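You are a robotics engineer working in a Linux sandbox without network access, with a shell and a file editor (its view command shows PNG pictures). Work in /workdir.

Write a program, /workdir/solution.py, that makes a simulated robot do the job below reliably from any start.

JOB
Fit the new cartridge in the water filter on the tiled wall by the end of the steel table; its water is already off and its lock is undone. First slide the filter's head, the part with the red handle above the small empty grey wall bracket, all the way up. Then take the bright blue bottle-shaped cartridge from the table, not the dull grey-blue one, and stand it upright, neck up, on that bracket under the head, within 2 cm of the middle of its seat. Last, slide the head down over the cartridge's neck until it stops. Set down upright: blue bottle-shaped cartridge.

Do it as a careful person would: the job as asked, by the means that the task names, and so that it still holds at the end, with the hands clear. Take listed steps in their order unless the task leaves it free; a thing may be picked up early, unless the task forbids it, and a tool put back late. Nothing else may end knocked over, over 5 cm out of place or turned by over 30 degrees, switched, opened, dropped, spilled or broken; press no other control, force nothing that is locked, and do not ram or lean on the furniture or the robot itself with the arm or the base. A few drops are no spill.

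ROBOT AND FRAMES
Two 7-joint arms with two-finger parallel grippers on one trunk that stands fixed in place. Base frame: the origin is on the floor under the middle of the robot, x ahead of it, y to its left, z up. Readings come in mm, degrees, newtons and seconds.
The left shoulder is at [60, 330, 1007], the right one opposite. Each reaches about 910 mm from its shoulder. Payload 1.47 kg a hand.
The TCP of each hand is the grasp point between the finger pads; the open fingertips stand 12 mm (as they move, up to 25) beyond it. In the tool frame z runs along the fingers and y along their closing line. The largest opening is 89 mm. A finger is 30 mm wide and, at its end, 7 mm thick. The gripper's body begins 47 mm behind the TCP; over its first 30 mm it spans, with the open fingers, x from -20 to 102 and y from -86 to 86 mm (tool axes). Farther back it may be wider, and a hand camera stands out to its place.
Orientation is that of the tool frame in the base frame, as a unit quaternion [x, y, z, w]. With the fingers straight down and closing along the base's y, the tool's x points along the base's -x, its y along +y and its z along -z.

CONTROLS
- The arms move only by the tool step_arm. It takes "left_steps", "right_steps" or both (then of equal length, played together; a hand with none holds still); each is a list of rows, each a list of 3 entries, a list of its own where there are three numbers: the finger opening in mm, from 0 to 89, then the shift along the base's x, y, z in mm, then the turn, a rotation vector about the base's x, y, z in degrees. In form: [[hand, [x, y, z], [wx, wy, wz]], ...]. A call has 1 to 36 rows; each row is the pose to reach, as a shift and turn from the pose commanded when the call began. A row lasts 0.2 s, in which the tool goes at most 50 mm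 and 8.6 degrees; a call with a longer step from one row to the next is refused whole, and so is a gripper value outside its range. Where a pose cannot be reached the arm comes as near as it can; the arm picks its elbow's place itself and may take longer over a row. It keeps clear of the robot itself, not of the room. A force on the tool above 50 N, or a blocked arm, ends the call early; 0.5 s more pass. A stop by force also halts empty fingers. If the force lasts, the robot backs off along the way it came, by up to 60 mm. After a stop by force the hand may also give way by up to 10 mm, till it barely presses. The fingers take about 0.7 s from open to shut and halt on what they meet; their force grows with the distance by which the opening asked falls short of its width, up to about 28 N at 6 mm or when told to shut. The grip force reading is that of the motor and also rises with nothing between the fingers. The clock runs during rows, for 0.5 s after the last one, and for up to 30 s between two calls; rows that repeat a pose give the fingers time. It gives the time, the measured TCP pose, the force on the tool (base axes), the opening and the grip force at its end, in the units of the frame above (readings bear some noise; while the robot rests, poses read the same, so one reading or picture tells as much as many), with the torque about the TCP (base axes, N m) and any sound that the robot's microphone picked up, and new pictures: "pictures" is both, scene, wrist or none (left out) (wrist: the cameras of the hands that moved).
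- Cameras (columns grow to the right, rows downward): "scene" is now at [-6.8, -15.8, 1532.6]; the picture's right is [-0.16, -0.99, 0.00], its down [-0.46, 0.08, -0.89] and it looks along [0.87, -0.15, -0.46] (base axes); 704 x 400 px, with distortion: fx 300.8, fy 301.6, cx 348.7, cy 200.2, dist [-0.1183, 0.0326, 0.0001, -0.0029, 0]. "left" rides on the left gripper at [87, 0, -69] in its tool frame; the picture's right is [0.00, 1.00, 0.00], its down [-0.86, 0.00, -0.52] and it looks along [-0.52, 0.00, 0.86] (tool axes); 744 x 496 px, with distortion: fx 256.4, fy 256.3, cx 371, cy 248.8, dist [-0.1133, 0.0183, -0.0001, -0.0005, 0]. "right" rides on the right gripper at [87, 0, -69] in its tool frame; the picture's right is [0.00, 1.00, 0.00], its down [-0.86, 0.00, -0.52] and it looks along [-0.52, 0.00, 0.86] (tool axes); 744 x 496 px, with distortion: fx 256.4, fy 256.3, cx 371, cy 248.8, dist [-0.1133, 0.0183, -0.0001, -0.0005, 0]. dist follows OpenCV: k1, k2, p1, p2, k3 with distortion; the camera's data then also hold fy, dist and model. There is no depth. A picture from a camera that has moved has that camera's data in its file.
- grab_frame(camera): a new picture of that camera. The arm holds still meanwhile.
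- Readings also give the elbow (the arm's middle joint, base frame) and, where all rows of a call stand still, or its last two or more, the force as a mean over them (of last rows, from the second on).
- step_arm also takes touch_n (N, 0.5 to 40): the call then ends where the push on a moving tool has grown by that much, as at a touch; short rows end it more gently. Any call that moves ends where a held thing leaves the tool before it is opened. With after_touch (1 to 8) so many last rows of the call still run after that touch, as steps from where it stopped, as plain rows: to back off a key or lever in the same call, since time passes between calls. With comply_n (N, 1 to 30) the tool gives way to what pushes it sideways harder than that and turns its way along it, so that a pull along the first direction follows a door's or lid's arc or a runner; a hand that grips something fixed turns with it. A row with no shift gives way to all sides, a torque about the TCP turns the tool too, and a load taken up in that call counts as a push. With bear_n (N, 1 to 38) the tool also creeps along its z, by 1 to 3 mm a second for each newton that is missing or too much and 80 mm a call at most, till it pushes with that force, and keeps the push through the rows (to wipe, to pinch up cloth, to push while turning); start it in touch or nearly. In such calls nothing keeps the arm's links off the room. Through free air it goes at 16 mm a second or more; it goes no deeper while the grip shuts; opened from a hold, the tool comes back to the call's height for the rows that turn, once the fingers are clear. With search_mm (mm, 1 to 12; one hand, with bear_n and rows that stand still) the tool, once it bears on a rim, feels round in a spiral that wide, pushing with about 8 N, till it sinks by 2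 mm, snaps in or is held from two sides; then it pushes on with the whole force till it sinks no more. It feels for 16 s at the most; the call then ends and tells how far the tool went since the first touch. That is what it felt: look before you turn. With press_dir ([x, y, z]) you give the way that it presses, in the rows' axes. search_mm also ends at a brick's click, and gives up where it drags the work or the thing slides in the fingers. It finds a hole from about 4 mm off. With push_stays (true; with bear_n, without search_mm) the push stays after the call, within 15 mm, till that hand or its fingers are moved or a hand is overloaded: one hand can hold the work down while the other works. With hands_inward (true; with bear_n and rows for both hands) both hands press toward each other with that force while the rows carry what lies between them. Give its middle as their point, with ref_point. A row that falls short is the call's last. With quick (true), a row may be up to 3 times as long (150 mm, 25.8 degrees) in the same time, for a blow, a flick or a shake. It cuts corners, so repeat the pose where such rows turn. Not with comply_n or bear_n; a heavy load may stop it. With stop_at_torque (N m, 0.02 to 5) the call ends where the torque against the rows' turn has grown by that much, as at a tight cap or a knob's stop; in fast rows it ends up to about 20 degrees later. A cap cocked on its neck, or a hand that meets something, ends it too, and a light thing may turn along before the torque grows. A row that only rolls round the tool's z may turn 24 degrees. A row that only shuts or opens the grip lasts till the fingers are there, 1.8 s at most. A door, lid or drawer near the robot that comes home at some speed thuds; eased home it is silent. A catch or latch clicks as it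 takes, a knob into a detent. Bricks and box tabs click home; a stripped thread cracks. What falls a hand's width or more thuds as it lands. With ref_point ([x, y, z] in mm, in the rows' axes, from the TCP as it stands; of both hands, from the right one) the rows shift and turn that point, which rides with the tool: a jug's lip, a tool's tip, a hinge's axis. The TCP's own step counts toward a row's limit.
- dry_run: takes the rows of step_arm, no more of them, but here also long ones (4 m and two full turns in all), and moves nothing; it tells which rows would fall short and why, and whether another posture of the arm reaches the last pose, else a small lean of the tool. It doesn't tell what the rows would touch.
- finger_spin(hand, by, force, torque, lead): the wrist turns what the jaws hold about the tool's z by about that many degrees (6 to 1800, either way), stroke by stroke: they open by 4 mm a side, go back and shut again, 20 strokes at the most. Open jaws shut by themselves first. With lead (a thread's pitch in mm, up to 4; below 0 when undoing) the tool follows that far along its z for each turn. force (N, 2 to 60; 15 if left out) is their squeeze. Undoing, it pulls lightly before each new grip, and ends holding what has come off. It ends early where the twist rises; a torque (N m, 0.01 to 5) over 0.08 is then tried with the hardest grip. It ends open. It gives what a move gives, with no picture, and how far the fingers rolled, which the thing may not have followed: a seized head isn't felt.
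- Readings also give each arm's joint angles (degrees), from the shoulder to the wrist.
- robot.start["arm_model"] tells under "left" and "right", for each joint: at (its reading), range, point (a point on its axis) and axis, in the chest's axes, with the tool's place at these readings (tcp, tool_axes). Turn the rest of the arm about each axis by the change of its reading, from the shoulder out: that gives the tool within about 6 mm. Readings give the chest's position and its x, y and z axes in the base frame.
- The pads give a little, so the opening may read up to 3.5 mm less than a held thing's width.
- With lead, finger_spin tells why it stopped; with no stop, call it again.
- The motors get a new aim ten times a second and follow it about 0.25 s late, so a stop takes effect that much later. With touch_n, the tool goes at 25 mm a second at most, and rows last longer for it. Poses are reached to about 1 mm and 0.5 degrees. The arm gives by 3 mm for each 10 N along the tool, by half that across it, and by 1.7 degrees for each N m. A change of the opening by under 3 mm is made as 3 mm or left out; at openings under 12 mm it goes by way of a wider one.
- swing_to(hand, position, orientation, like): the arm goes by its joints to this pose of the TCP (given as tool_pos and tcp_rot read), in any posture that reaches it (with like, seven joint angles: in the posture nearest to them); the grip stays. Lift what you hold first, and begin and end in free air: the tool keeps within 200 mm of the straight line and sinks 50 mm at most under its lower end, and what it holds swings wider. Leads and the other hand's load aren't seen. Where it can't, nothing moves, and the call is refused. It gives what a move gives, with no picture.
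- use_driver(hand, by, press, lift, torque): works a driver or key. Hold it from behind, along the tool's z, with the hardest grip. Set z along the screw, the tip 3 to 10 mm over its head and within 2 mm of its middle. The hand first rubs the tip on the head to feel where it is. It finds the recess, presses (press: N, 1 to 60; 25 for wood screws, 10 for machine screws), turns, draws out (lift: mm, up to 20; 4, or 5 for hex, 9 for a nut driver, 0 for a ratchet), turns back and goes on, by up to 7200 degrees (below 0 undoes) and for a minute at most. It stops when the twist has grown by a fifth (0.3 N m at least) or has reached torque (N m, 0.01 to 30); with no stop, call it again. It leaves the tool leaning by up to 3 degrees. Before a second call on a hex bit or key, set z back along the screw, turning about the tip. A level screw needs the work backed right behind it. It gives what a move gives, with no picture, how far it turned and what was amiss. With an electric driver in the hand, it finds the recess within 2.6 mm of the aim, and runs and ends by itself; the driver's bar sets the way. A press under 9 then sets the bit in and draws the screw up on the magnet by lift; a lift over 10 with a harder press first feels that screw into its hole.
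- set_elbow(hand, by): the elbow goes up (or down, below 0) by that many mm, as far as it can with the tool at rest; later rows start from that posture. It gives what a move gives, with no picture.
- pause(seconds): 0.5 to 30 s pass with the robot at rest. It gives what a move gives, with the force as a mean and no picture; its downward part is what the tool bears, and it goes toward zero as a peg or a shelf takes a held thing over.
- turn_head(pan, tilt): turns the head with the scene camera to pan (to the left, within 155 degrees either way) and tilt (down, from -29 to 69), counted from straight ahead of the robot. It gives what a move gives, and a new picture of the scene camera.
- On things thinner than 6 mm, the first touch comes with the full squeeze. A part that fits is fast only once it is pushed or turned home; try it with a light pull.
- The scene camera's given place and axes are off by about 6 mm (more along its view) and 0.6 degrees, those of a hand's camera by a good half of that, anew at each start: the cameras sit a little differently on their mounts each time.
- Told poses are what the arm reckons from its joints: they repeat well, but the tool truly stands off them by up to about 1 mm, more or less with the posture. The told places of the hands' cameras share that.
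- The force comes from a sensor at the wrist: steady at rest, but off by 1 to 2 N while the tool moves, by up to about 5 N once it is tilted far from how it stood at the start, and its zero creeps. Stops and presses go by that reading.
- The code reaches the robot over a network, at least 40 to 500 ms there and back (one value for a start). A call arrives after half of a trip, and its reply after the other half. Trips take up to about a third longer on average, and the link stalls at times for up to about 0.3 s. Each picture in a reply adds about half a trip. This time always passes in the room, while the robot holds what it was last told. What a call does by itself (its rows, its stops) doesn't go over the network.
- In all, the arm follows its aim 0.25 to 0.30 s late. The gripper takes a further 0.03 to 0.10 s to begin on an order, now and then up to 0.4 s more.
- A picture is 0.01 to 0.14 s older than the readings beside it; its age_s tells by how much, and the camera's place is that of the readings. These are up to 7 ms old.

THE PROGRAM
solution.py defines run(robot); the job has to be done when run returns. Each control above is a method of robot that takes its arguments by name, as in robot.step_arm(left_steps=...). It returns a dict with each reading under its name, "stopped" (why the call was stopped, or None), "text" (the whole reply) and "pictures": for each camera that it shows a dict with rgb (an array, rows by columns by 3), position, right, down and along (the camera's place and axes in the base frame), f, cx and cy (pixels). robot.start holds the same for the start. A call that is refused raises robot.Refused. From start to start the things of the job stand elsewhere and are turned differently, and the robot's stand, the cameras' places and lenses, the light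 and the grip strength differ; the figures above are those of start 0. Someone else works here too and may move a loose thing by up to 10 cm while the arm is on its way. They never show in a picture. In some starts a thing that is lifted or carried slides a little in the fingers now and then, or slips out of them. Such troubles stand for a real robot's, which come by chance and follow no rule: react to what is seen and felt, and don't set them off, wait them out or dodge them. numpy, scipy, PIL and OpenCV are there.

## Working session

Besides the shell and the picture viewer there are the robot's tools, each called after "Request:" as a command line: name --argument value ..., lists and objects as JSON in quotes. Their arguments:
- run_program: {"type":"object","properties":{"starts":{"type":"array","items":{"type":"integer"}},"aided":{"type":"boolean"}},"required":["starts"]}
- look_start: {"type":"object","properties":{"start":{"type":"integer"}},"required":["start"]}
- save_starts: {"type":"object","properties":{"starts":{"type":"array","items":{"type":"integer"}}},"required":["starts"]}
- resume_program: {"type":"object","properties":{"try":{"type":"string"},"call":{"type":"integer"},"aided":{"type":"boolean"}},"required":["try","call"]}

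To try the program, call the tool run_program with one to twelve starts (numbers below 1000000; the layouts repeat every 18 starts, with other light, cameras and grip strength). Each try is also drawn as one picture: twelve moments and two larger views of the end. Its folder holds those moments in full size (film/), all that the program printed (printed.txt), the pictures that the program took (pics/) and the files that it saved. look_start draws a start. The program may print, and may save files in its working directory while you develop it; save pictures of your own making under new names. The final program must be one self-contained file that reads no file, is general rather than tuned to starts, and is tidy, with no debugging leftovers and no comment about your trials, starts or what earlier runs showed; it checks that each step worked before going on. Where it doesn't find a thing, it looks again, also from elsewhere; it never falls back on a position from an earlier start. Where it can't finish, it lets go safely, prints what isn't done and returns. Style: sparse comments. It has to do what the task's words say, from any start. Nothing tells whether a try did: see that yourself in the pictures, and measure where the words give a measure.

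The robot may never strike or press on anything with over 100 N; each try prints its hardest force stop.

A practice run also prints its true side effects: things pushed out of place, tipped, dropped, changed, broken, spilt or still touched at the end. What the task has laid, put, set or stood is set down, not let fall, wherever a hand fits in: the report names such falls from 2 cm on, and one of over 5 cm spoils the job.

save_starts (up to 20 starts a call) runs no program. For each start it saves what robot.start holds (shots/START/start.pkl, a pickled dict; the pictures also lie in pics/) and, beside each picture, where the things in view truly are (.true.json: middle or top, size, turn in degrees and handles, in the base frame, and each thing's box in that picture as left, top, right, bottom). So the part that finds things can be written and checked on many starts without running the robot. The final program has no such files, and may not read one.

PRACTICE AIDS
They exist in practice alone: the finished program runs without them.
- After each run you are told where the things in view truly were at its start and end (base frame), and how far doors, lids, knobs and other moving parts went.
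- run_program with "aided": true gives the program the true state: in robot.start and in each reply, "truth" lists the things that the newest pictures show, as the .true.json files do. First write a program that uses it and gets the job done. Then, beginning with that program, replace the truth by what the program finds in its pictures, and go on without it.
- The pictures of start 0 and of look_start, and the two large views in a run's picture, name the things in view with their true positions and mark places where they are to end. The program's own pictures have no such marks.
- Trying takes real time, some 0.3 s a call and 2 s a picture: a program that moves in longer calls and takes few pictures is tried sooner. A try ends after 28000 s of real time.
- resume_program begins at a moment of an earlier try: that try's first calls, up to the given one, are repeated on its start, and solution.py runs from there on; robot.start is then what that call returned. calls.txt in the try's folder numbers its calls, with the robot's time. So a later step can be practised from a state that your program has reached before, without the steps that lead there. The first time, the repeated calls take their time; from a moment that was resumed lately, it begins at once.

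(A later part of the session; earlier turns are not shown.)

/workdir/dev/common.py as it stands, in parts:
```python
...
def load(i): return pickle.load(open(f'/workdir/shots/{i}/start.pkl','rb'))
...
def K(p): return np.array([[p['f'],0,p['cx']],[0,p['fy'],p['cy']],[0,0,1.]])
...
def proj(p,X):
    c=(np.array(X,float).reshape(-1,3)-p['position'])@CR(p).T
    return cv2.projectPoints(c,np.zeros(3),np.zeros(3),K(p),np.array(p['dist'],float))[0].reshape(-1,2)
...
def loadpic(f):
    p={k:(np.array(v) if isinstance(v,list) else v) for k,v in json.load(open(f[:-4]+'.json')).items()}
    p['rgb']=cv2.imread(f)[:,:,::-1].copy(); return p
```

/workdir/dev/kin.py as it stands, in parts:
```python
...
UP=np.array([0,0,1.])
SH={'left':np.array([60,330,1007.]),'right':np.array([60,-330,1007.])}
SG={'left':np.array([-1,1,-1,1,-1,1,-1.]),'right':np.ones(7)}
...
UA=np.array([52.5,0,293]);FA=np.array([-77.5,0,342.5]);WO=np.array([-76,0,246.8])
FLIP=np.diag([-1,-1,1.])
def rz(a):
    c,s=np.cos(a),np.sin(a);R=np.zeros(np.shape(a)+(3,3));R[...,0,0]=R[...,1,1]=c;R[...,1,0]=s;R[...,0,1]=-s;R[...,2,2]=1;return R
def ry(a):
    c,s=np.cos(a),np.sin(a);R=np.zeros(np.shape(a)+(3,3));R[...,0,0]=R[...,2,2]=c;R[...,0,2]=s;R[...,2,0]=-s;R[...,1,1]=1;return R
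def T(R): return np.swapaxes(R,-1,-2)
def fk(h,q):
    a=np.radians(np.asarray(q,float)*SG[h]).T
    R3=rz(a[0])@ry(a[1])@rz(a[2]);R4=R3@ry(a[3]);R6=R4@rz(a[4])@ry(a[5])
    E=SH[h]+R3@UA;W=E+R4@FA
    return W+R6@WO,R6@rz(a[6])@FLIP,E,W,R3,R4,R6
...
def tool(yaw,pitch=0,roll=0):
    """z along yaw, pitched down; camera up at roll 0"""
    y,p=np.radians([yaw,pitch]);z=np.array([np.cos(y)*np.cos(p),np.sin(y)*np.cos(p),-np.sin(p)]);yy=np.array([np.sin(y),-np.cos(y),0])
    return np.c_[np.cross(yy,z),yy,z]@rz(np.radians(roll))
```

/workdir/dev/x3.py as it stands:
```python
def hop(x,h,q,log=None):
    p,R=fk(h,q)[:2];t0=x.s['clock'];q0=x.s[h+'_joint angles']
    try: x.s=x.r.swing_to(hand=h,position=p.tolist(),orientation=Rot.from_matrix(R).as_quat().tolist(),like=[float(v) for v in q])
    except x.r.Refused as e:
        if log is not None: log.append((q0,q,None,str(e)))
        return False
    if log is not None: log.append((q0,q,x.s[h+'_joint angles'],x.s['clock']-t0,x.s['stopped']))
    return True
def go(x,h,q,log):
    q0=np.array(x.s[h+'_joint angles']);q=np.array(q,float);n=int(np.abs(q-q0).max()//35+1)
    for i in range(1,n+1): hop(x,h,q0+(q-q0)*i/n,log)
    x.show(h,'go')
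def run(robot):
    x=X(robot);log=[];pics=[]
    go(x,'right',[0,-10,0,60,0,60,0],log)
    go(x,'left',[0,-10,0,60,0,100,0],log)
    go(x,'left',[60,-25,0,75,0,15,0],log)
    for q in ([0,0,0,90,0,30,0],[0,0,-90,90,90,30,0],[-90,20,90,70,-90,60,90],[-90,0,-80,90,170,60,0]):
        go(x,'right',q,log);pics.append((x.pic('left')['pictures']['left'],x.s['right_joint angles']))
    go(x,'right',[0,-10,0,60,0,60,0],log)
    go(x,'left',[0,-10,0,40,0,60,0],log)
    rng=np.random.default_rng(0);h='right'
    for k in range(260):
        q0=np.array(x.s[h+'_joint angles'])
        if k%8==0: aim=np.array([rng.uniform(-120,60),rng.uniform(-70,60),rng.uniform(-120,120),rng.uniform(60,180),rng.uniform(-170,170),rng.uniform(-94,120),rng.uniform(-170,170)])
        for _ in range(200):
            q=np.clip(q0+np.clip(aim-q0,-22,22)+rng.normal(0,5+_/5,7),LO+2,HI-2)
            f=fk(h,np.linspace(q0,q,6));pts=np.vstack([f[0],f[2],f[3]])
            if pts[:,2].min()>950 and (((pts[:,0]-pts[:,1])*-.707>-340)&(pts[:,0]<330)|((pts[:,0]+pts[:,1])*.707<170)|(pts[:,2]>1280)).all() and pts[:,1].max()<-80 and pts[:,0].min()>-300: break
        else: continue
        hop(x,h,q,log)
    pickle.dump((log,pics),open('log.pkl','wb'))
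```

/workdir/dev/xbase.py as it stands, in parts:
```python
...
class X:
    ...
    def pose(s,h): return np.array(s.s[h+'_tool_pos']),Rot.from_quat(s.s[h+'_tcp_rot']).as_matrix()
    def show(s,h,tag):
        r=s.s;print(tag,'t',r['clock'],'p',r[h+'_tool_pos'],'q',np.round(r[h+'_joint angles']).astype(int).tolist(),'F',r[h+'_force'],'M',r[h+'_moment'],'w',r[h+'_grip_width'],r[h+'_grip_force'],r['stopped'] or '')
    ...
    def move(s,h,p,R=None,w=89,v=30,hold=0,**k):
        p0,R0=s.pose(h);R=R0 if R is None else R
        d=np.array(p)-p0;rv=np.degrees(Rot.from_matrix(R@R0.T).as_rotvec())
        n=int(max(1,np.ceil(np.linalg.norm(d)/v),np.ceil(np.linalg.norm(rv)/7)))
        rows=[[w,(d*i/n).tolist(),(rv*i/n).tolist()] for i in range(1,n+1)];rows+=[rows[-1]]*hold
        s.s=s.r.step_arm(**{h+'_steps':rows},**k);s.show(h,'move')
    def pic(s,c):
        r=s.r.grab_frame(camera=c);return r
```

```bash
cd /workdir/dev; ls ../runs/005_start2; cat > t3.py <<'E'
from common import *
from kin import *
np.set_printoptions(precision=0,suppress=True,linewidth=170)
log,pics=pickle.load(open('../runs/005_start2/log.pkl','rb'))
e=[]
for i,l in enumerate(log):
    if l[2] is None: print(i,'REF',np.array(l[0]),np.array(l[1]),l[3][:60]);continue
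    d=np.abs(np.array(l[2])-l[1]).max();e.append((d,l[3]))
    if d>12 or l[3]>2.6: print(i,np.array(l[0]),np.array(l[1]),np.array(l[2]),round(l[3],1))
print(len(log),np.percentile(e,[50,90,97],axis=0).round(1).tolist())
ims=[]
for p,q in pics:
    im=cv2.resize(p['rgb'][:,:,::-1],None,fx=1,fy=1);ims.append(im[:400])
cv2.imwrite('../pics/m.png',np.vstack([np.hstack(ims[:2]),np.hstack(ims[2:])]))
E
python3 t3.py
```

```text
calls.txt
film
film.png
log.pkl
pics
printed.txt
solution.py
13 [ 0.  0. -0. 90. -0. 30.  0.] [  0.   0. -30.  90.  30.  30.   0.] [-15.   0. -16.  90.  30.  30.  -0.] 1.6
14 [-15.   0. -16.  90.  30.  30.  -0.] [  0.   0. -60.  90.  60.  30.   0.] [-30.   0. -30.  90.  60.  30.   0.] 2.5
15 [-30.   0. -30.  90.  60.  30.   0.] [ -0.  -0. -90.  90.  90.  30.  -0.] [  1.  -5. -86.  90.  84.  25.   0.] 2.7
28 [-92.   5. -35.  85. 105.  60.  22.] [-90.   2. -59.  87. 138.  60.  11.] [-102.    2.  -46.   87.  137.   60.   11.] 1.4
29 [-102.    2.  -46.   87.  137.   60.   11.] [-90.   0. -80.  90. 170.  60.   0.] [-111.    0.  -59.   90.  170.   60.   -0.] 2.4
39 REF [-13. -37. -54.  60.  47.  99.  35.] [  1. -38. -74.  67.  69.  98.  32.] it found no way there; nothing moved
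54 [-80. -35.  52. 102.  80.  -8.  80.] [-55. -57.  27. 119.  74. -11.  48.] [-28. -45.  24. 113.  82. -33.  23.] 2.8
58 [ 20. -65. -16. 144.  28. -12. -40.] [ 39. -52.   1. 147.  19. -13. -68.] [ 38. -52.  -2. 148.   5. -12. -56.] 2.0
66 [ 58. -35.  37. 154.  51. -93.  35.] [  4. -26.  13. 161.   8. -93.  55.] [  5. -26.  12. 161.   8. -93.  55.] 2.7
68 REF [ 23.  -6.   4. 164.  52. -93.  56.] [ 48. -32.  11. 179.  58. -93.  93.] it found no way there; nothing moved
97 [ -24.   14.    5.  112. -128.   20.   -8.] [ -32.    0.   21.  114. -100.   43.  -23.] [ -17.    0.    6.  114. -100.   43.  -23.] 1.4
128 [-12. -10.  41. 120. -69.  85. 102.] [-35.   1.  51. 114. -60.  83. 124.] [-18.   1.  34. 114. -60.  82. 124.] 1.3
131 [-32.  10.  34.  84.  -2.  91. 140.] [-28.  -3.  16. 100.  29.  88. 149.] [-40.  -4.  28. 100.  30.  88. 149.] 1.4
135 [-78. -24. -30. 139.   9. -16.  91.] [-91. -44. -39. 166. -22. -37.  80.] [-130.  -29.  -16.  161.  -48.  -51.  115.] 1.9
146 [  28.    8.  -10.   90.   -5.  -53. -102.] [  50.   -2.  -15.   80.   25.  -41. -128.] [  37.   -2.   -3.   80.   25.  -40. -127.] 2.3
152 [ -55.   37.   97.   78.   13.   37. -137.] [ -73.   50.  117.   87.    1.   58. -121.] [ -80.   40.  113.   87.   18.   59. -131.] 2.2
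159 REF [ -97.   -6.   94.  100.  -99.  102. -118.] [-122.  -34.  114.  113. -126.  112. -116.] it found no way there; nothing moved
164 [-129.  -56.  102.  102. -128.  103. -121.] [-106.  -29.   91.  111.  -81.  108. -133.] [-106.  -31.   90.  111.  -80.  106. -134.] 2.6
177 [ 19.  -6.   4.  72. -39.  44.  98.] [ 34.  -2.  -5.  82. -59.  72. 116.] [ 18.  -2.  10.  82. -57.  72. 115.] 1.4
179 [  5.  -5.  -1.  75. -55.  85. 141.] [ 26.  -3. -14.  77. -55.  79. 167.] [  8.  -3.   3.  77. -54.  79. 166.] 1.3
194 REF [-41. -58. -58. 164.  71.  -6. 129.] [-59. -80. -60. 179.  58.  -5. 147.] it found no way there; nothing moved
203 REF [  2. -66.  54. 171. -54.  36.  99.] [ 13. -56.  65. 173. -57.  38.  73.] it found no way there; nothing moved
213 REF [-40.  22.  54. 153.  31. -92.  35.] [-53.   1.  36. 179.  11. -74.   7.] it found no way there; nothing moved
214 REF [-40.  22.  54. 153.  31. -92.  35.] [-49.   2.  37. 178.   8. -74.   8.] it found no way there; nothing moved
240 [ -31.  -39. -118.  138.  -86.  -36.  -42.] [-73. -60. -98. 173. -83. -25. -76.] [-64. -25. -99. 170. -79. -58. -66.] 2.3
241 [-64. -25. -99. 170. -79. -58. -66.] [ -72.  -51. -104.  179.  -98.  -32.  -96.] [ -60.  -22. -102.  179.  -85.  -62.  -97.] 1.4
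257 REF [-66. -64. -43. 158. -61. 120.  33.] [-74. -54. -43. 158. -30. 136.   1.] it found no way there; nothing moved
259 REF [-42. -46. -38. 155. -46. 128.   4.] [-57. -57. -57. 171. -19. 133. -10.] it found no way there; nothing moved
265 [ -75.   -9.  -67.  136. -113.   -5.   59.] [-47.   0. -78. 128. -94. -24.  72.] [-60.   0. -64. 128. -94. -24.  73.] 1.4
295 [-97. -33.  50. 139. -81. -32. 129.] [ -66.    7.   18.  142. -111.  -92.   94.] [ 25. -74. -64. 160.  26.  53. -29.] 4.7
297 [[2.0, 1.5], [6.6, 2.2], [16.8, 2.5]]
```

View /workdir/pics/m.png

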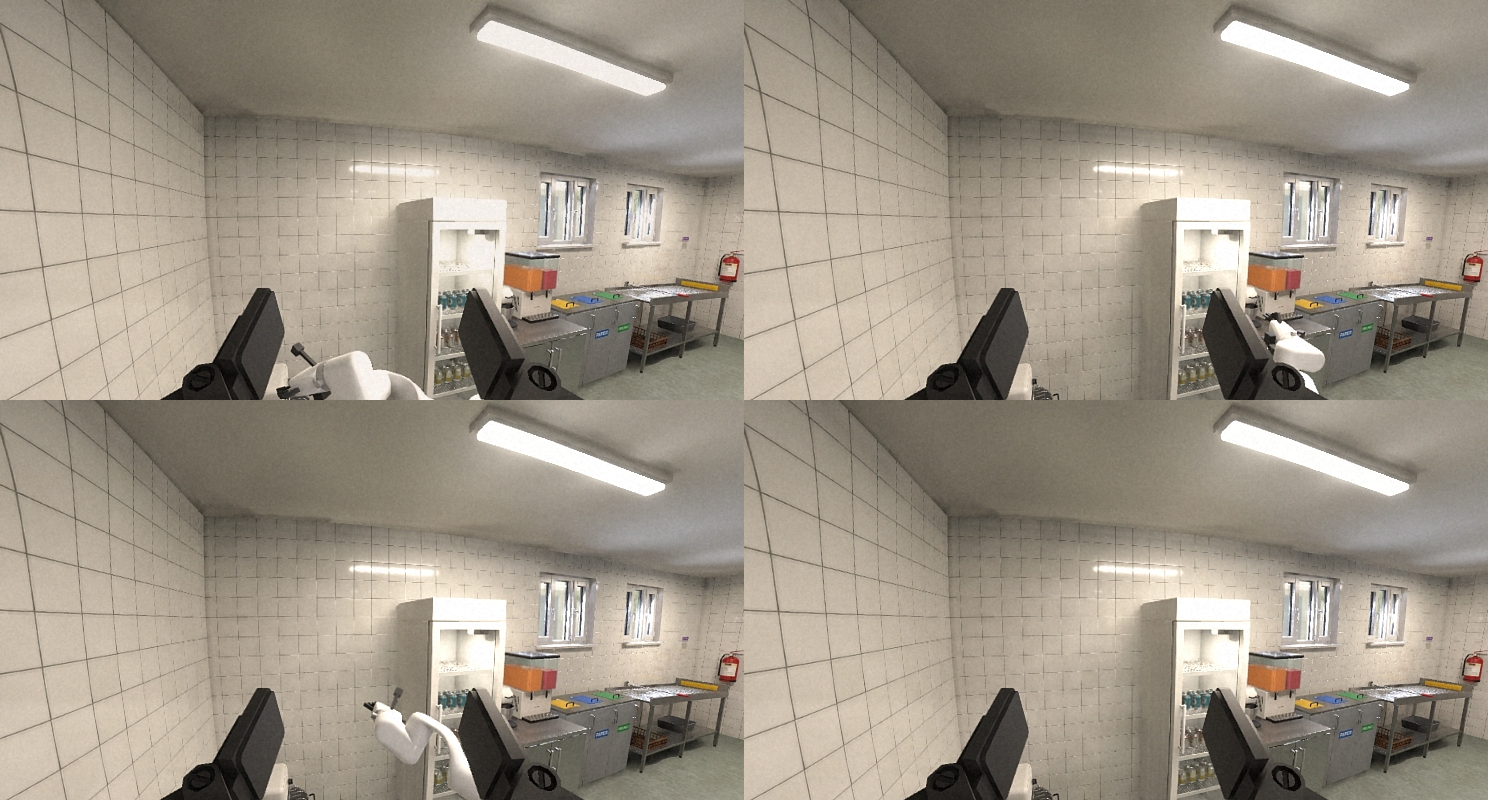

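```bash
cd /workdir; sed -n '1,12p' dev/x3.py > dev/x4.py; cat >> dev/x4.py <<'E'
    x.show(h,'go')
def run(robot):
    x=X(robot);log=[];pics=[]
    go(x,'right',[0,-10,0,60,0,60,0],log)
    go(x,'left',[0,-10,0,60,0,100,0],log)
    go(x,'left',[10,-25,0,75,0,40,0],log)
    x.move('left',[380,170,1330],tool(-100,-25))
    for q in ([0,10,0,90,0,30,0],[0,25,-85,70,0,30,0],[-90,-15,40,70,90,60,90],[-60,15,0,60,170,60,0]):
        go(x,'right',q,log);pics.append((x.pic('left')['pictures']['left'],x.s['right_joint angles']))
    go(x,'right',[0,-10,0,60,0,60,0],log)
    x.move('left',[450,330,1500],tool(0,0))
    go(x,'left',[0,-10,0,40,0,60,0],log)
    rng=np.random.default_rng(0);h='right';steps=[]
    go(x,h,[0,5,0,100,0,-5,0],log)
    for k in range(110):
        p0,R0=x.pose(h)
        if k%11==10:
            q0=x.s[h+'_joint angles'];by=float(rng.choice([-60,60]))
            try: x.s=robot.set_elbow(hand=h,by=by);print('elbow',by,q0,x.s[h+'_joint angles'],x.s['text'][-100:].replace('\n',' '))
            except robot.Refused as e: print(e)
            continue
        for _ in range(999):
            az=rng.uniform(-120,-10);r=rng.uniform(450,800)
            p=SH[h]+[r*np.cos(np.radians(az)),r*np.sin(np.radians(az)),0];p[2]=rng.uniform(1200,1350)
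            if az<-80: p[2]-=rng.uniform(0,150)
            R=tool(az+rng.uniform(-35,35),rng.choice([0,10,20,40]))
            if 60<np.linalg.norm(p-p0)<300: break
        q0=x.s[h+'_joint angles'];x.move(h,p,R,v=25);steps.append((q0,p,R,x.s[h+'_joint angles'],x.s['stopped'],x.s['text']))
    pickle.dump((steps,pics),open('log.pkl','wb'))
E
sed -n 11,15p dev/x4.py; cat dev/kin.py dev/xbase.py dev/x4.py > solution.py
```

```text
    for i in range(1,n+1): hop(x,h,q0+(q-q0)*i/n,log)
    x.show(h,'go')
    x.show(h,'go')
def run(robot):
    x=X(robot);log=[];pics=[]
```

Request:
run_program --starts '[2]' --aided true

```text
start 2: the program ran to its end; ended at 311 s after 148 calls; force stops 0; side effects: none; picture: runs/006_start2/film.png
truly, at the start (base frame, mm): filter head middle [614.0, 614.0, 1205.0], slid to -0.0 (shut 0.0, open 60.0); new filter cartridge middle [633.0, 105.0, 995.0], turned -127.0 degrees; water filter seat top [624.0, 624.0, 950.0], turned -45.0 degrees; water filter flush button middle [583.0, 583.0, 1325.0], slid to -0.0 (shut 0.0, open 4.0); measuring jug middle [407.0, 724.0, 1025.0], turned -45.0 degrees
truly, at the end (base frame, mm): filter head middle [614.0, 614.0, 1205.0], slid to -0.0 (shut 0.0, open 60.0); new filter cartridge middle [633.0, 105.0, 995.0], turned -127.0 degrees; water filter seat top [624.0, 624.0, 950.0], turned -45.0 degrees; water filter valve middle [690.0, 558.0, 1570.0], turned to -0.0 degrees (shut 0.0, open 90.0)
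truly, parts that move: filter head slides from 0 (shut) to 60 (open) mm: -0 at the start, -0 to -0 on the way, -0 at the end; water filter flush button slides from 0 (shut) to 4 (open) mm: -0 at the start, -0 to -0 on the way, -0 at the end; filter head lock turns from 0 (shut) to 90 (open) degrees: 90 at the start, 90 to 90 on the way, 90 at the end; water filter valve turns from 0 (shut) to 90 (open) degrees: -0 at the start, -0 to -0 on the way, -0 at the end
8 0.0 
move t 273.1 p [-135.7, -1044.9, 1157.0] q [-159, 106, 117, 93, -134, 30, 24] F [-0.1, 0.3, 0.2] M [0.03, -0.01, 0.06] w 88.8 0.1 
move t 275.3 p [-141.6, -938.6, 1163.9] q [-158, 88, 115, 118, -161, 107, 71] F [0.3, 0.3, -0.2] M [-0.04, 0.03, 0.03] w 88.8 0.1 
move t 277.8 p [-70.4, -956.1, 1279.2] q [-143, 79, 144, 82, -113, 101, 23] F [-0.3, -0.2, 0.0] M [0.03, -0.04, 0.04] w 88.8 0.1 
move t 279.8 p [76.0, -961.6, 1230.3] q [-133, 75, 132, 92, -122, 109, 54] F [-0.6, 0.2, 0.1] M [0.0, -0.05, 0.07] w 88.8 0.0 
move t 282.8 p [-164.5, -824.8, 1128.0] q [-173, 86, 122, 134, -142, 120, 79] F [0.2, 0.1, -0.3] M [-0.05, 0.05, 0.02] w 88.8 0.0 
move t 284.9 p [-200.1, -868.9, 1175.3] q [-175, 118, 135, 128, -138, 78, 31] F [-0.2, 0.3, 0.2] M [0.01, -0.02, 0.07] w 88.8 0.1 
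elbow -60.0 [-174.7, 118.3, 134.7, 128.5, -137.6, 77.8, 30.7] [-174.7, 118.3, 134.7, 128.6, -137.7, 77.8, 30.8] 1007.1] chest axes: [[1.0, 0.0, 0.0], [0.0, 1.0, 0.0], [0.0, 0.0, 1.0]] head pan, tilt: [24.7, 29.9]
move t 287.4 p [-132.4, -852.2, 1256.1] q [-170, 110, 143, 127, -125, 77, 28] F [-0.3, 0.2, 0.2] M [0.03, -0.03, 0.08] w 88.8 0.1 
move t 289.3 p [-220.5, -920.8, 1165.6] q [-175, 118, 123, 121, -159, 58, 40] F [0.1, 0.4, 0.0] M [0.0, 0.0, 0.05] w 88.8 0.0 
move t 292.5 p [6.0, -824.5, 1295.9] q [-162, 97, 140, 139, -145, 94, 54] F [0.0, 0.1, -0.1] M [-0.02, 0.0, 0.05] w 88.8 0.0 
move t 295.5 p [-47.8, -1015.4, 1083.2] q [-149, 80, 100, 110, -158, 97, 85] F [0.3, 0.2, -0.4] M [-0.08, 0.06, 0.03] w 88.8 0.1 
move t 298.2 p [128.4, -981.0, 1065.8] q [-150, 90, 115, 109, -108, 71, 33] F [-0.6, -0.3, 0.3] M [0.04, -0.05, 0.08] w 88.8 0.0 
move t 300.6 p [289.8, -935.7, 1204.4] q [-124, 64, 119, 92, -106, 91, 58] F [0.2, -0.1, -0.3] M [-0.02, 0.01, -0.01] w 88.8 0.0 
move t 303.4 p [321.7, -848.4, 1332.1] q [-139, 69, 128, 118, -134, 69, 69] F [-0.2, -0.1, 0.2] M [0.03, 0.0, 0.06] w 88.8 0.1 
move t 304.9 p [358.0, -798.1, 1270.2] q [-136, 69, 132, 119, -111, 77, 61] F [-0.1, -0.1, 0.3] M [0.06, 0.0, 0.05] w 88.8 0.0 
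move t 307.9 p [216.5, -1019.0, 1341.1] q [-124, 63, 120, 75, -116, 72, 42] F [-0.1, -0.1, 0.4] M [0.06, 0.01, 0.03] w 88.8 0.0 
move t 309.7 p [183.3, -947.9, 1234.4] q [-132, 61, 121, 90, -106, 97, 61] F [-0.1, 0.1, -0.3] M [-0.04, -0.02, 0.02] w 88.8 0.0 
elbow -60.0 [-131.7, 61.2, 121.0, 89.8, -106.1, 96.9, 60.6] [-119.4, 76.7, 134.0, 91.4, -126.9, 113.2, 53.8]  chest axes: [[1.0, 0.0, -0.0001], [0.0, 1.0, 0.0], [0.0001, 0.0, 1.0]] head pan, tilt: [24.7, 29.9]
```

```bash
cd /workdir/dev; cat >> kin.py <<'E'
def jac(h,q):
    a=np.radians(q*SG[h]);R=np.eye(3);o=SH[h];ax=[];pt=[]
    for j in range(7):
        if j==3:o=o+R@UA
        if j==4:o=o+R@FA
        if j==6:o=o+R@WO
        ax.append(R[:,1+(j+1)%2]*SG[h][j]);pt.append(o);R=R@(ry(a[j]) if j%2 else rz(a[j]))
    ax=np.array(ax);return o,R@FLIP,np.vstack([np.cross(ax,o-np.array(pt)).T/1000,ax.T])
E
cat > t4.py <<'E'
from common import *
from kin import *
np.set_printoptions(precision=0,suppress=True,linewidth=170)
steps,pics=pickle.load(open('../runs/006_start2/log.pkl','rb'));h='right'
def track(q,p,R,n=20):
    q=np.array(q,float);p0,R0,_=jac(h,q);rv=Rot.from_matrix(R@R0.T).as_rotvec()
    for i in list(range(1,n+1))+[n]:
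        pp,RR,J=jac(h,q);e=np.r_[(p0+(p-p0)*i/n-pp)/1000,Rot.from_matrix(Rot.from_rotvec(rv*i/n).as_matrix()@R0@RR.T).as_rotvec()]
        q=q+np.degrees(J.T@np.linalg.solve(J@J.T+1e-5*np.eye(6),e))
    return q
E=[]
for i,(q0,p,R,q1,st,tx) in enumerate(steps):
    q=track(q0,p,R);a,b,c=fk(h,q),fk(h,q1),fk(h,q0);E.append([np.abs(q-q1).max(),np.linalg.norm(a[2]-b[2]),np.linalg.norm(a[3]-b[3]),np.linalg.norm(b[0]-p)])
    if i<32: print(i,np.array(q0),np.array(q1),q1-q,'elb',b[2]-a[2],b[2][2].round(),np.array(E[-1][2:]))
print(np.percentile(E,[25,50,75,90],axis=0))
cv2.imwrite('../pics/m.png',np.vstack([np.hstack([p['rgb'][:400,:,::-1] for p,q in pp]) for pp in (pics[:2],pics[2:])]))
E
python3 t4.py; grep elbow ../runs/006_start2/printed.txt | cut -c1-120
```

```text
0 [  1.   5.  -0. 100.   0.  -5.   0.] [-13.   8.  -9.  74.   6.  48.  -7.] [ 0. -0. -1.  0.  0.  0. -0.] elb [-0.  0.  0.] 1289.0 [1. 2.]
1 [-13.   8.  -9.  74.   6.  48.  -7.] [-28.  18.   9.  85.  68.  26. -78.] [-0.  0.  0. -0.  0. -0.  0.] elb [ 0. -0. -0.] 1270.0 [1. 1.]
2 [-28.  18.   9.  85.  68.  26. -78.] [-19.  26.   2.  75.  62.  -0. -63.] [-0. -0.  0.  0. -1.  0.  0.] elb [-1. -0.  0.] 1249.0 [2. 1.]
3 [-19.  26.   2.  75.  62.  -0. -63.] [ 26.  58. -98.  86.  56.   9.   2.] [ 0. -0.  0.  0. -1. -0.  1.] elb [-1.  0.  1.] 1169.0 [1. 2.]
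4 [ 26.  58. -98.  86.  56.   9.   2.] [  64.    9. -105.   96.   43.   47.  -48.] [-1.  1.  0.  0.  2.  0. -1.] elb [ 3.  4. -1.] 1299.0 [2. 1.]
5 [  64.    9. -105.   96.   43.   47.  -48.] [  94.   45. -125.  122.  130.   20.  -95.] [ 1. -0. -0.  0.  0. -0. -0.] elb [-2. -1.  1.] 1235.0 [1. 2.]
6 [  94.   45. -125.  122.  130.   20.  -95.] [ 113.   29. -126.  117.  118.  -38.  -88.] [ 2. -1. -1.  0. -2. -1.  1.] elb [-2. -6.  3.] 1279.0 [1. 1.]
7 [ 113.   29. -126.  117.  118.  -38.  -88.] [ 141.   16. -176.   94.  172.  -35. -173.] [ -8.  51.  75.  47. -90.  65.  64.] elb [-150.  156.   66.] 1303.0 [249. 109.]
8 [ 141.   16. -176.   94.  172.  -35. -173.] [ 130.   37. -156.  128.  165.    3. -151.] [ -6.   1.   6.   0. -12.   0.  16.] elb [ 9. 17. -4.] 1269.0 [22.  1.]
9 [ 130.   37. -156.  128.  165.    3. -151.] [ 28.  48. -79.  75.  82.  14. -35.] [  30.    7.  -29.   37. -125.   45.  139.] elb [  8. 110. -11.] 1194.0 [129.   2.]
10 [ 12.  27. -48.  84.  -0.  -3.  20.] [-23.  41.   7.  29.  15.  57. -24.] [ 10.  37. -10. -67.  -3.  20.  11.] elb [ 148.  -60. -101.] 1194.0 [131.  30.]
11 [-23.  41.   7.  29.  15.  57. -24.] [ -8.   6.  -7.  79. -25.  51.  35.] [-4. -0.  5. -0. -1.  0. -0.] elb [-0. -2. -0.] 1292.0 [1. 1.]
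12 [ -8.   6.  -7.  79. -25.  51.  35.] [-74. -20.   9. 134. -50. -36.  47.] [ 2.  0. -2.  0.  1.  1. -1.] elb [-4. -2.  0.] 1300.0 [2. 2.]
13 [-74. -20.   9. 134. -50. -36.  47.] [-55. -20.  10. 121. -90. -49.  84.] [ 1. -0. -0. -0. -0.  1.  1.] elb [-1. -0. -0.] 1300.0 [2. 2.]
14 [-55. -20.  10. 121. -90. -49.  84.] [-129.  -49.   59.   82. -129.  -68.  175.] [-4. -6. -5.  1. 10. -5. -6.] elb [ 18.   7. -16.] 1220.0 [9. 1.]
15 [-129.  -49.   59.   82. -129.  -68.  175.] [-154.  -58.   65.   65. -106.  -43.  174.] [-2. -4. -6.  0.  9. -4. -3.] elb [ 10.  -2. -13.] 1180.0 [2. 2.]
16 [-154.  -58.   65.   65. -106.  -43.  174.] [-175.  -41.   95.   64.  -87.  -48.  129.] [ 49.  16. -27.  61.  -5.  13. -15.] elb [ 45. 178.  80.] 1225.0 [75. 52.]
17 [-175.  -41.   95.   64.  -87.  -48.  129.] [-176.  -43.   93.   63.  -84.  -49.  130.] [-3539.  -864.  -694. -4835. -2884.  2575.  3862.] elb [ 399. -250.  289.] 1220.0 [553. 111.]
18 [-176.  -43.   93.   63.  -84.  -49.  130.] [-175.  -42.   93.   64.  -84.  -50.  129.] [ 200. -172.    3. -133.  -15.  163.  -14.] elb [-29. -26. 400.] 1221.0 [629. 212.]
19 [-175.  -42.   93.   64.  -84.  -50.  129.] [-175.  -43.   94.   67.  -67.  -58.  114.] [ 16.   2. -22.  19. -11.   8.   8.] elb [-2. 55. 19.] 1220.0 [51. 98.]
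20 [-175.  -43.   94.   67.  -67.  -58.  114.] [-175.  -47.   92.   58.  -82.  -41.  136.] [ 134.  -40. -168.  190.  -92.  -11.  -62.] elb [208.  33. -92.] 1205.0 [737.  76.]
21 [-175.  -47.   92.   58.  -82.  -41.  136.] [-152.  -58.   56.   83. -107.  -43.  166.] [ 0.  0. -0.  0.  0. -0. -1.] elb [-1. -0.  1.] 1187.0 [2. 1.]
22 [-152.  -58.   56.   83. -107.  -43.  166.] [-160.  -16.   88.  121.  -60.  -69.   58.] [ 1. -1. -1.  0.  1. -0. -0.] elb [ 4.  3. -1.] 1290.0 [3. 3.]
23 [-160.  -16.   88.  121.  -60.  -69.   58.] [-150.  -22.   90.  105.  -65.  -37.   80.] [-0.  1.  1. -0. -0.  1. -1.] elb [-4. -3.  2.] 1278.0 [1. 0.]
24 [-150.  -22.   90.  105.  -65.  -37.   80.] [-176.  -37.   94.   89.  -55.  -49.   90.] [  8.  -5. -12.   3.   0.  -5.   6.] elb [19. 23. -9.] 1240.0 [19. 27.]
25 [-176.  -37.   94.   89.  -55.  -49.   90.] [-176.  -37.   93.   86.  -61.  -46.   97.] [-283. -229. -570.  492.  438.  315. -744.] elb [113.  35. 512.] 1239.0 [991.  81.]
26 [-176.  -37.   93.   86.  -61.  -46.   97.] [-175.  -37.   86.   69. -114.  -43.  158.] [ -294.  1506.  -134.   283.  -355.   990. -1504.] elb [ 14. 188. 342.] 1243.0 [779. 109.]
27 [-175.  -37.   86.   69. -114.  -43.  158.] [-139.  -26.   60.   84. -128.  -67.  143.] [ 0. -1. -1.  1.  1. -0. -1.] elb [ 2.  2. -1.] 1282.0 [2. 1.]
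28 [-139.  -26.   60.   84. -128.  -67.  143.] [-102.    5.   54.  111.  -69.  -46.   56.] [ 2. -0. -2. -0. -0. -0.  1.] elb [ 1. -0. -0.] 1296.0 [2. 1.]
29 [-102.    5.   54.  111.  -69.  -46.   56.] [-86.  58. 102.  74. -54.  39.  -7.] [-114. -134.  116.  -50.  -78.  236.   28.] elb [ 159. -177.  440.] 1171.0 [793.   2.]
30 [-88.  41.  85.  77. -17.  29. -25.] [-82.  57.  81.  55. -17.  29. -40.] [-0. -1. -1.  0.  2. -0. -1.] elb [-0.  1.  2.] 1161.0 [2. 1.]
31 [-82.  57.  81.  55. -17.  29. -40.] [-38.  47.  30.  18. -37.  67.  15.] [  4.   6.  -1. -11.   1.   2.  -5.] elb [ 22.  -0. -24.] 1174.0 [7. 4.]
[[  1.   2.   1.   1.]
 [  1.   4.   2.   1.]
 [ 10.  31.   8.   2.]
 [ 69. 143.  82.  31.]]
elbow 60.0 [27.6, 48.5, -79.1, 75.3, 82.0, 14.2, -35.3] [12.1, 27.3, -48.0, 84.3, -0.3, -2.9, 20.4] 1007.1] chest axes: 
elbow 60.0 [-175.2, -42.7, 94.1, 67.1, -66.9, -58.5, 113.7] [-175.2, -42.7, 94.1, 67.2, -66.9, -58.5, 113.7] 1007.1] che
elbow 60.0 [-86.2, 58.2, 102.5, 73.5, -54.0, 39.4, -7.4] [-88.5, 40.6, 84.6, 76.8, -17.2, 29.2, -25.0] 1007.1] chest axe
elbow -60.0 [-115.3, 41.7, 96.2, 100.0, -63.3, 18.0, 23.2] [-110.1, 60.0, 107.5, 98.2, -85.9, 35.0, 30.1] 1007.1] chest 
elbow -60.0 [-143.6, 30.3, 108.7, 114.1, -109.1, -8.6, 78.3] [-134.6, 50.0, 111.6, 119.9, -100.7, 10.1, 56.1]  chest axe
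elbow -60.0 [-116.2, 10.3, 101.2, 102.4, -98.2, 26.7, 92.7] [-99.0, 41.7, 108.0, 105.1, -116.7, 55.1, 82.4] 1007.1] ches
elbow 60.0 [-142.1, 66.1, 105.0, 118.7, -152.1, 90.5, 89.1] [-145.4, 54.0, 101.5, 117.4, -144.0, 84.0, 97.4]  chest axes
elbow 60.0 [-154.3, 100.9, 131.8, 116.6, -96.6, 53.2, 12.2] [-163.3, 88.9, 123.0, 116.4, -87.0, 39.5, 12.7] axes: [[1.0,
elbow -60.0 [-174.7, 118.3, 134.7, 128.5, -137.6, 77.8, 30.7] [-174.7, 118.3, 134.7, 128.6, -137.7, 77.8, 30.8] 1007.1] 
elbow -60.0 [-131.7, 61.2, 121.0, 89.8, -106.1, 96.9, 60.6] [-119.4, 76.7, 134.0, 91.4, -126.9, 113.2, 53.8]  chest axes
```

View /workdir/pics/m.png

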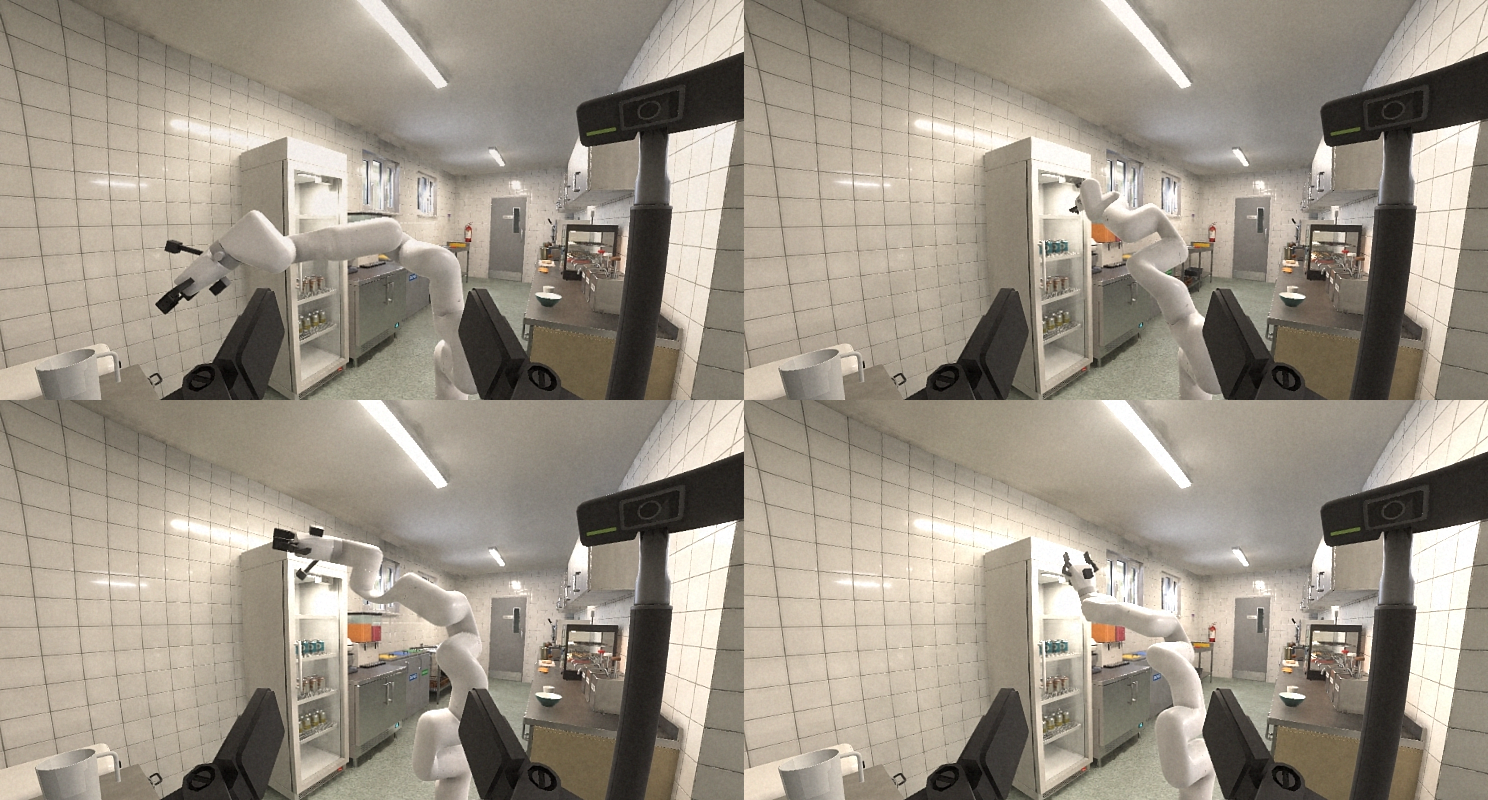

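```bash
cd /workdir/dev; cat > t5.py <<'E'
from common import *
from kin import *
steps,pics=pickle.load(open('../runs/006_start2/log.pkl','rb'))
def balls(h,q):
    a=np.radians(np.asarray(q,float)*SG[h])
    R1=rz(a[0]);R3=R1@ry(a[1])@rz(a[2]);R2=R1@ry(a[1]);R4=R3@ry(a[3]);R5=R4@rz(a[4]);R6=R5@ry(a[5]);Rt=R6@rz(a[6])@FLIP
    S=SH[h];E=S+R3@UA;W=E+R4@FA;P=W+R6@WO
    L=[(S,R1,[(0,0,0,55),(0,0,-100,55),(0,0,-200,62)]),(S,R2,[(0,80,0,54),(0,70,70,52),(0,20,130,52)]),(S,R3,[(0,0,200,48)]),
       (E,R3,[(-30,0,-35,50),(0,-10,0,46)]),(E,R4,[(0,-75,0,44),(-40,-70,25,44),(-77,-55,65,46),(-77,-10,125,46),(-77,0,185,44)]),(W,R5,[(0,10,-115,44),(0,55,-65,38),(0,65,0,40)]),
       (W,R6,[(0,0,0,44),(-38,0,0,42),(-76,0,-5,42),(-76,0,55,42)]),(P,Rt,[(0,0,-140,42),(0,20,-85,38),(0,-20,-85,38),(85,0,-68,22),(0,66,-55,20),(0,-66,-55,20)])]
    return [(o+R@np.array(b[:3]),b[3],i) for i,(o,R,B) in enumerate(L) for b in B]
def draw(p,qs,box,k):
    x0,y0=box;im=cv2.resize(p['rgb'][y0:y0+int(500/k),x0:x0+int(500/k),::-1],(500,500),interpolation=cv2.INTER_CUBIC)
    for h,q in qs.items():
        for c,r,i in balls(h,q):
            d=c-p['position'];D=np.linalg.norm(d);d/=D
            if d@p['along']<0.45: continue
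            a=np.cross(d,UP);a/=np.linalg.norm(a);b=np.cross(d,a);t=np.linspace(0,6.28,30)[:,None]
            uv=proj(p,p['position']+d*np.sqrt(D*D-r*r)+r*(a*np.cos(t)+b*np.sin(t)))
            cv2.polylines(im,[((uv-box)*k).astype(np.int32)],True,[(0,0,255),(0,160,0),(255,0,0),(0,140,255)][i%4],1)
    return im
ims=[draw(p,{'right':q},b,k) for (p,q),b,k in zip(pics,[(160,130),(290,160),(250,110),(280,140)],[1.5,2.3,1.8,2.])]
s=load(13);ims.append(draw(s['pictures']['scene'],{'left':s['left_joint angles']},(0,0),1.25))
ims.append(draw(loadpic('../runs/004_start0/pics/019_scene.png'),{'right':[171.2,-48.8,-98.3,105.3,37.7,-67.3,-74.1]},(240,50),1.43))
cv2.imwrite('../pics/m.png',np.vstack([np.hstack(ims[:3]),np.hstack(ims[3:])]))
E
python3 t5.py
```

```text
(no output)
```

View /workdir/pics/m.png

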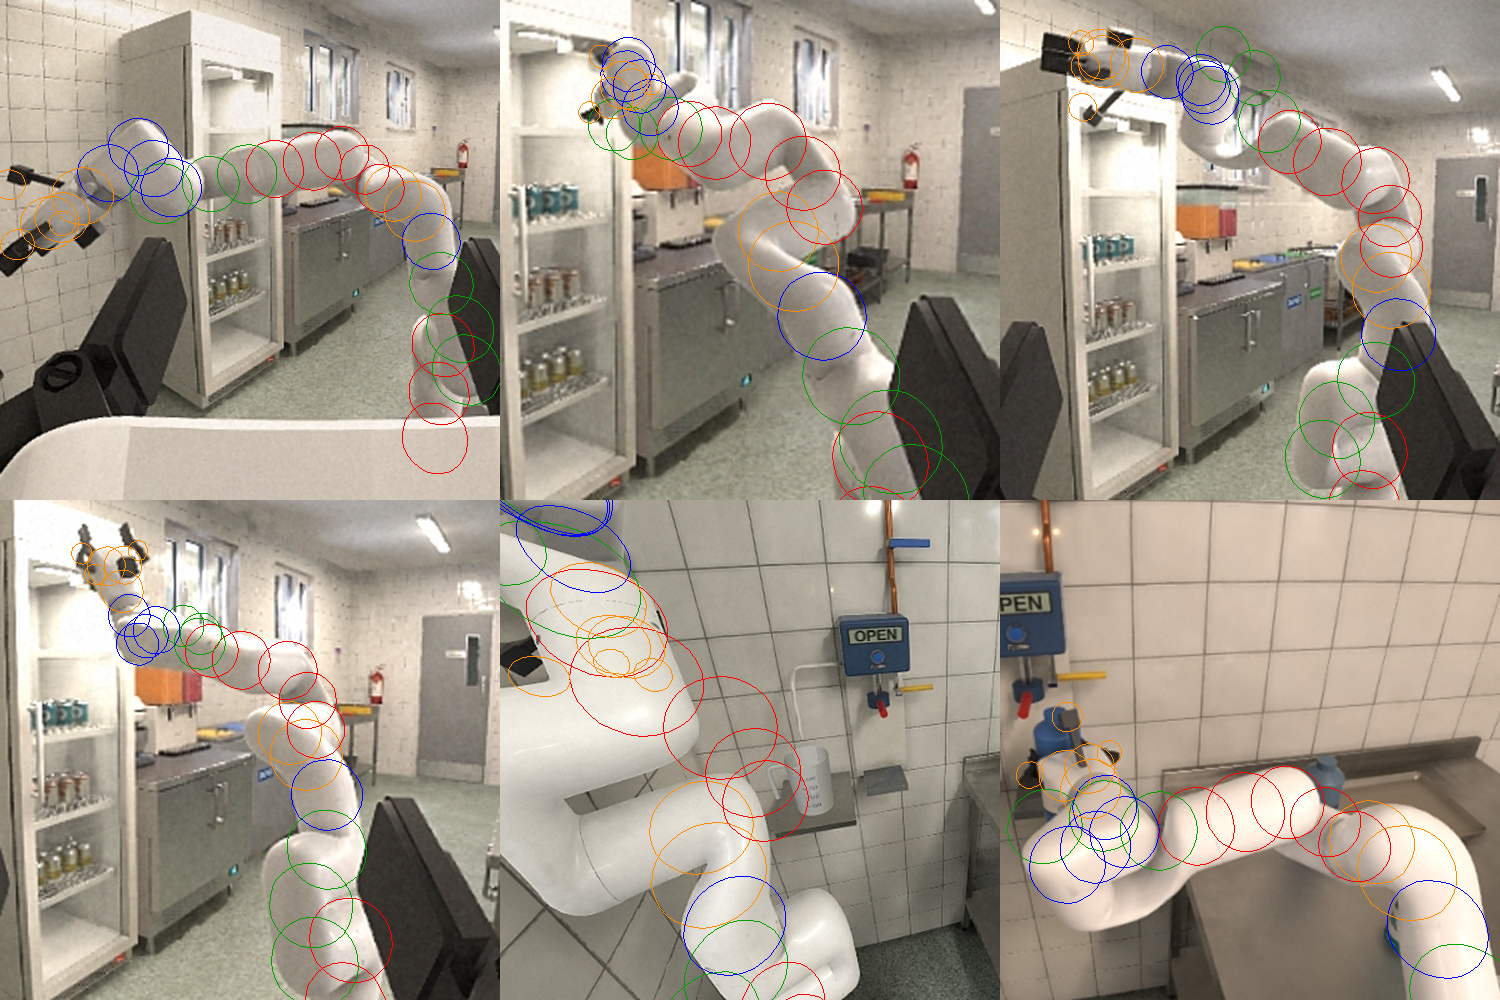

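```bash
cd /workdir/dev; cat > c1.py <<'E'
from common import *
import sys
pan=[np.zeros((400,500),np.float32) for _ in range(2)]
tips=[]
for i in range(18):
    s=load(i)
    for c,p in s['pictures'].items():
        im=cv2.GaussianBlur(p['rgb'].astype(np.float32),(0,0),0.7);L=np.log(im+6)
        g=im.mean(2);ok=(g>np.percentile(g,50))&(im.max(2)<250)
        a=L[...,2]-L[...,0];b=L[...,2]-L[...,1];a0,b0=np.median(a[ok]),np.median(b[ok]);a-=a0;b-=b0
        m=(g>30)&((np.abs(a)>.25)|(np.abs(b)>.25))
        H=np.histogram2d(b[m],a[m],(400,500),[[-1.5,1],[-2,3]])[0];pan[c!='scene']+=H
        if c!='scene':
            d=(g<0.36*np.median(g[ok]))&(np.abs(a)<.5);d[:270]=0;d[:,:150]=0;d[:,600:]=0
            d=cv2.morphologyEx(d.astype(np.uint8),cv2.MORPH_OPEN,np.ones((5,5),np.uint8))
            o=[]
            for sg,sl in((1,slice(0,372)),(-1,slice(372,744))):
                dd=np.zeros_like(d);dd[:400,sl]=d[:400,sl];v,u=np.nonzero(dd)
                n=cv2.undistortPoints(np.c_[u,v].astype(float)[:,None],K(p),p['dist'])[:,0]*256
                o+=[(n[:,0]*sg).max()*sg,n[:,1].min()]
            tips.append(o)
            if i<6: print(i,c,round(p['f']),round(a0,2),round(b0,2),np.round(o).tolist())
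t=np.array(tips);print(np.median(t,0),np.percentile((t[:,0]+t[:,2])/2,[0,10,50,90,100]),np.percentile(t[:,2]-t[:,0],[0,10,50,90,100]),np.percentile(t[:,1],[0,10,50,90,100]))
out=[]
for H in pan:
    im=cv2.applyColorMap((np.log1p(cv2.GaussianBlur(H,(0,0),1))*45).clip(0,255).astype(np.uint8),cv2.COLORMAP_TURBO);im=cv2.resize(im,None,fx=1.5,fy=1.5)
    for a in np.arange(-1.5,3,.5): x=int((a+2)*150);cv2.line(im,(x,0),(x,600),(90,90,90));cv2.putText(im,str(a),(x+2,12),0,.4,(255,255,255))
    for b in np.arange(-1.25,1,.25): y=int((b+1.5)*240);cv2.line(im,(0,y),(750,y),(90,90,90));cv2.putText(im,str(b),(2,y-2),0,.4,(255,255,255))
    out.append(im)
cv2.imwrite('../pics/m.png',np.hstack(out))
E
python3 c1.py
```

```text
0 right 256 -0.14 -0.08 [-102.0, 52.0, 97.0, 54.0]
0 left 256 -0.2 -0.11 [-106.0, 53.0, 95.0, 52.0]
1 right 256 -0.12 -0.08 [-98.0, 46.0, 92.0, 46.0]
1 left 256 -0.13 -0.08 [-91.0, 49.0, 93.0, 48.0]
2 right 256 -0.14 -0.1 [-101.0, 54.0, 101.0, 54.0]
2 left 256 -0.16 -0.1 [-90.0, 41.0, 90.0, 40.0]
3 right 256 -0.14 -0.1 [-100.0, 47.0, 88.0, 49.0]
3 left 256 -0.14 -0.1 [-93.0, 28.0, 111.0, 50.0]
4 right 256 -0.1 -0.09 [-102.0, 61.0, 96.0, 61.0]
4 left 256 -0.12 -0.09 [-102.0, 43.0, 92.0, 46.0]
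5 right 256 -0.05 -0.04 [-110.0, 46.0, 88.0, 46.0]
5 left 256 -0.05 -0.06 [-96.0, 56.0, 107.0, 57.0]
[-98.27054309  48.82940201  94.56562873  49.3801006 ] [-46.52075906  -6.31571766  -0.99433841   7.24671208  39.24734012] [115.04467494 155.31742591 193.80539119 202.3032887  208.25240764] [21.22299763 25.67192339 48.82940201 56.23570952 67.15508315]
```

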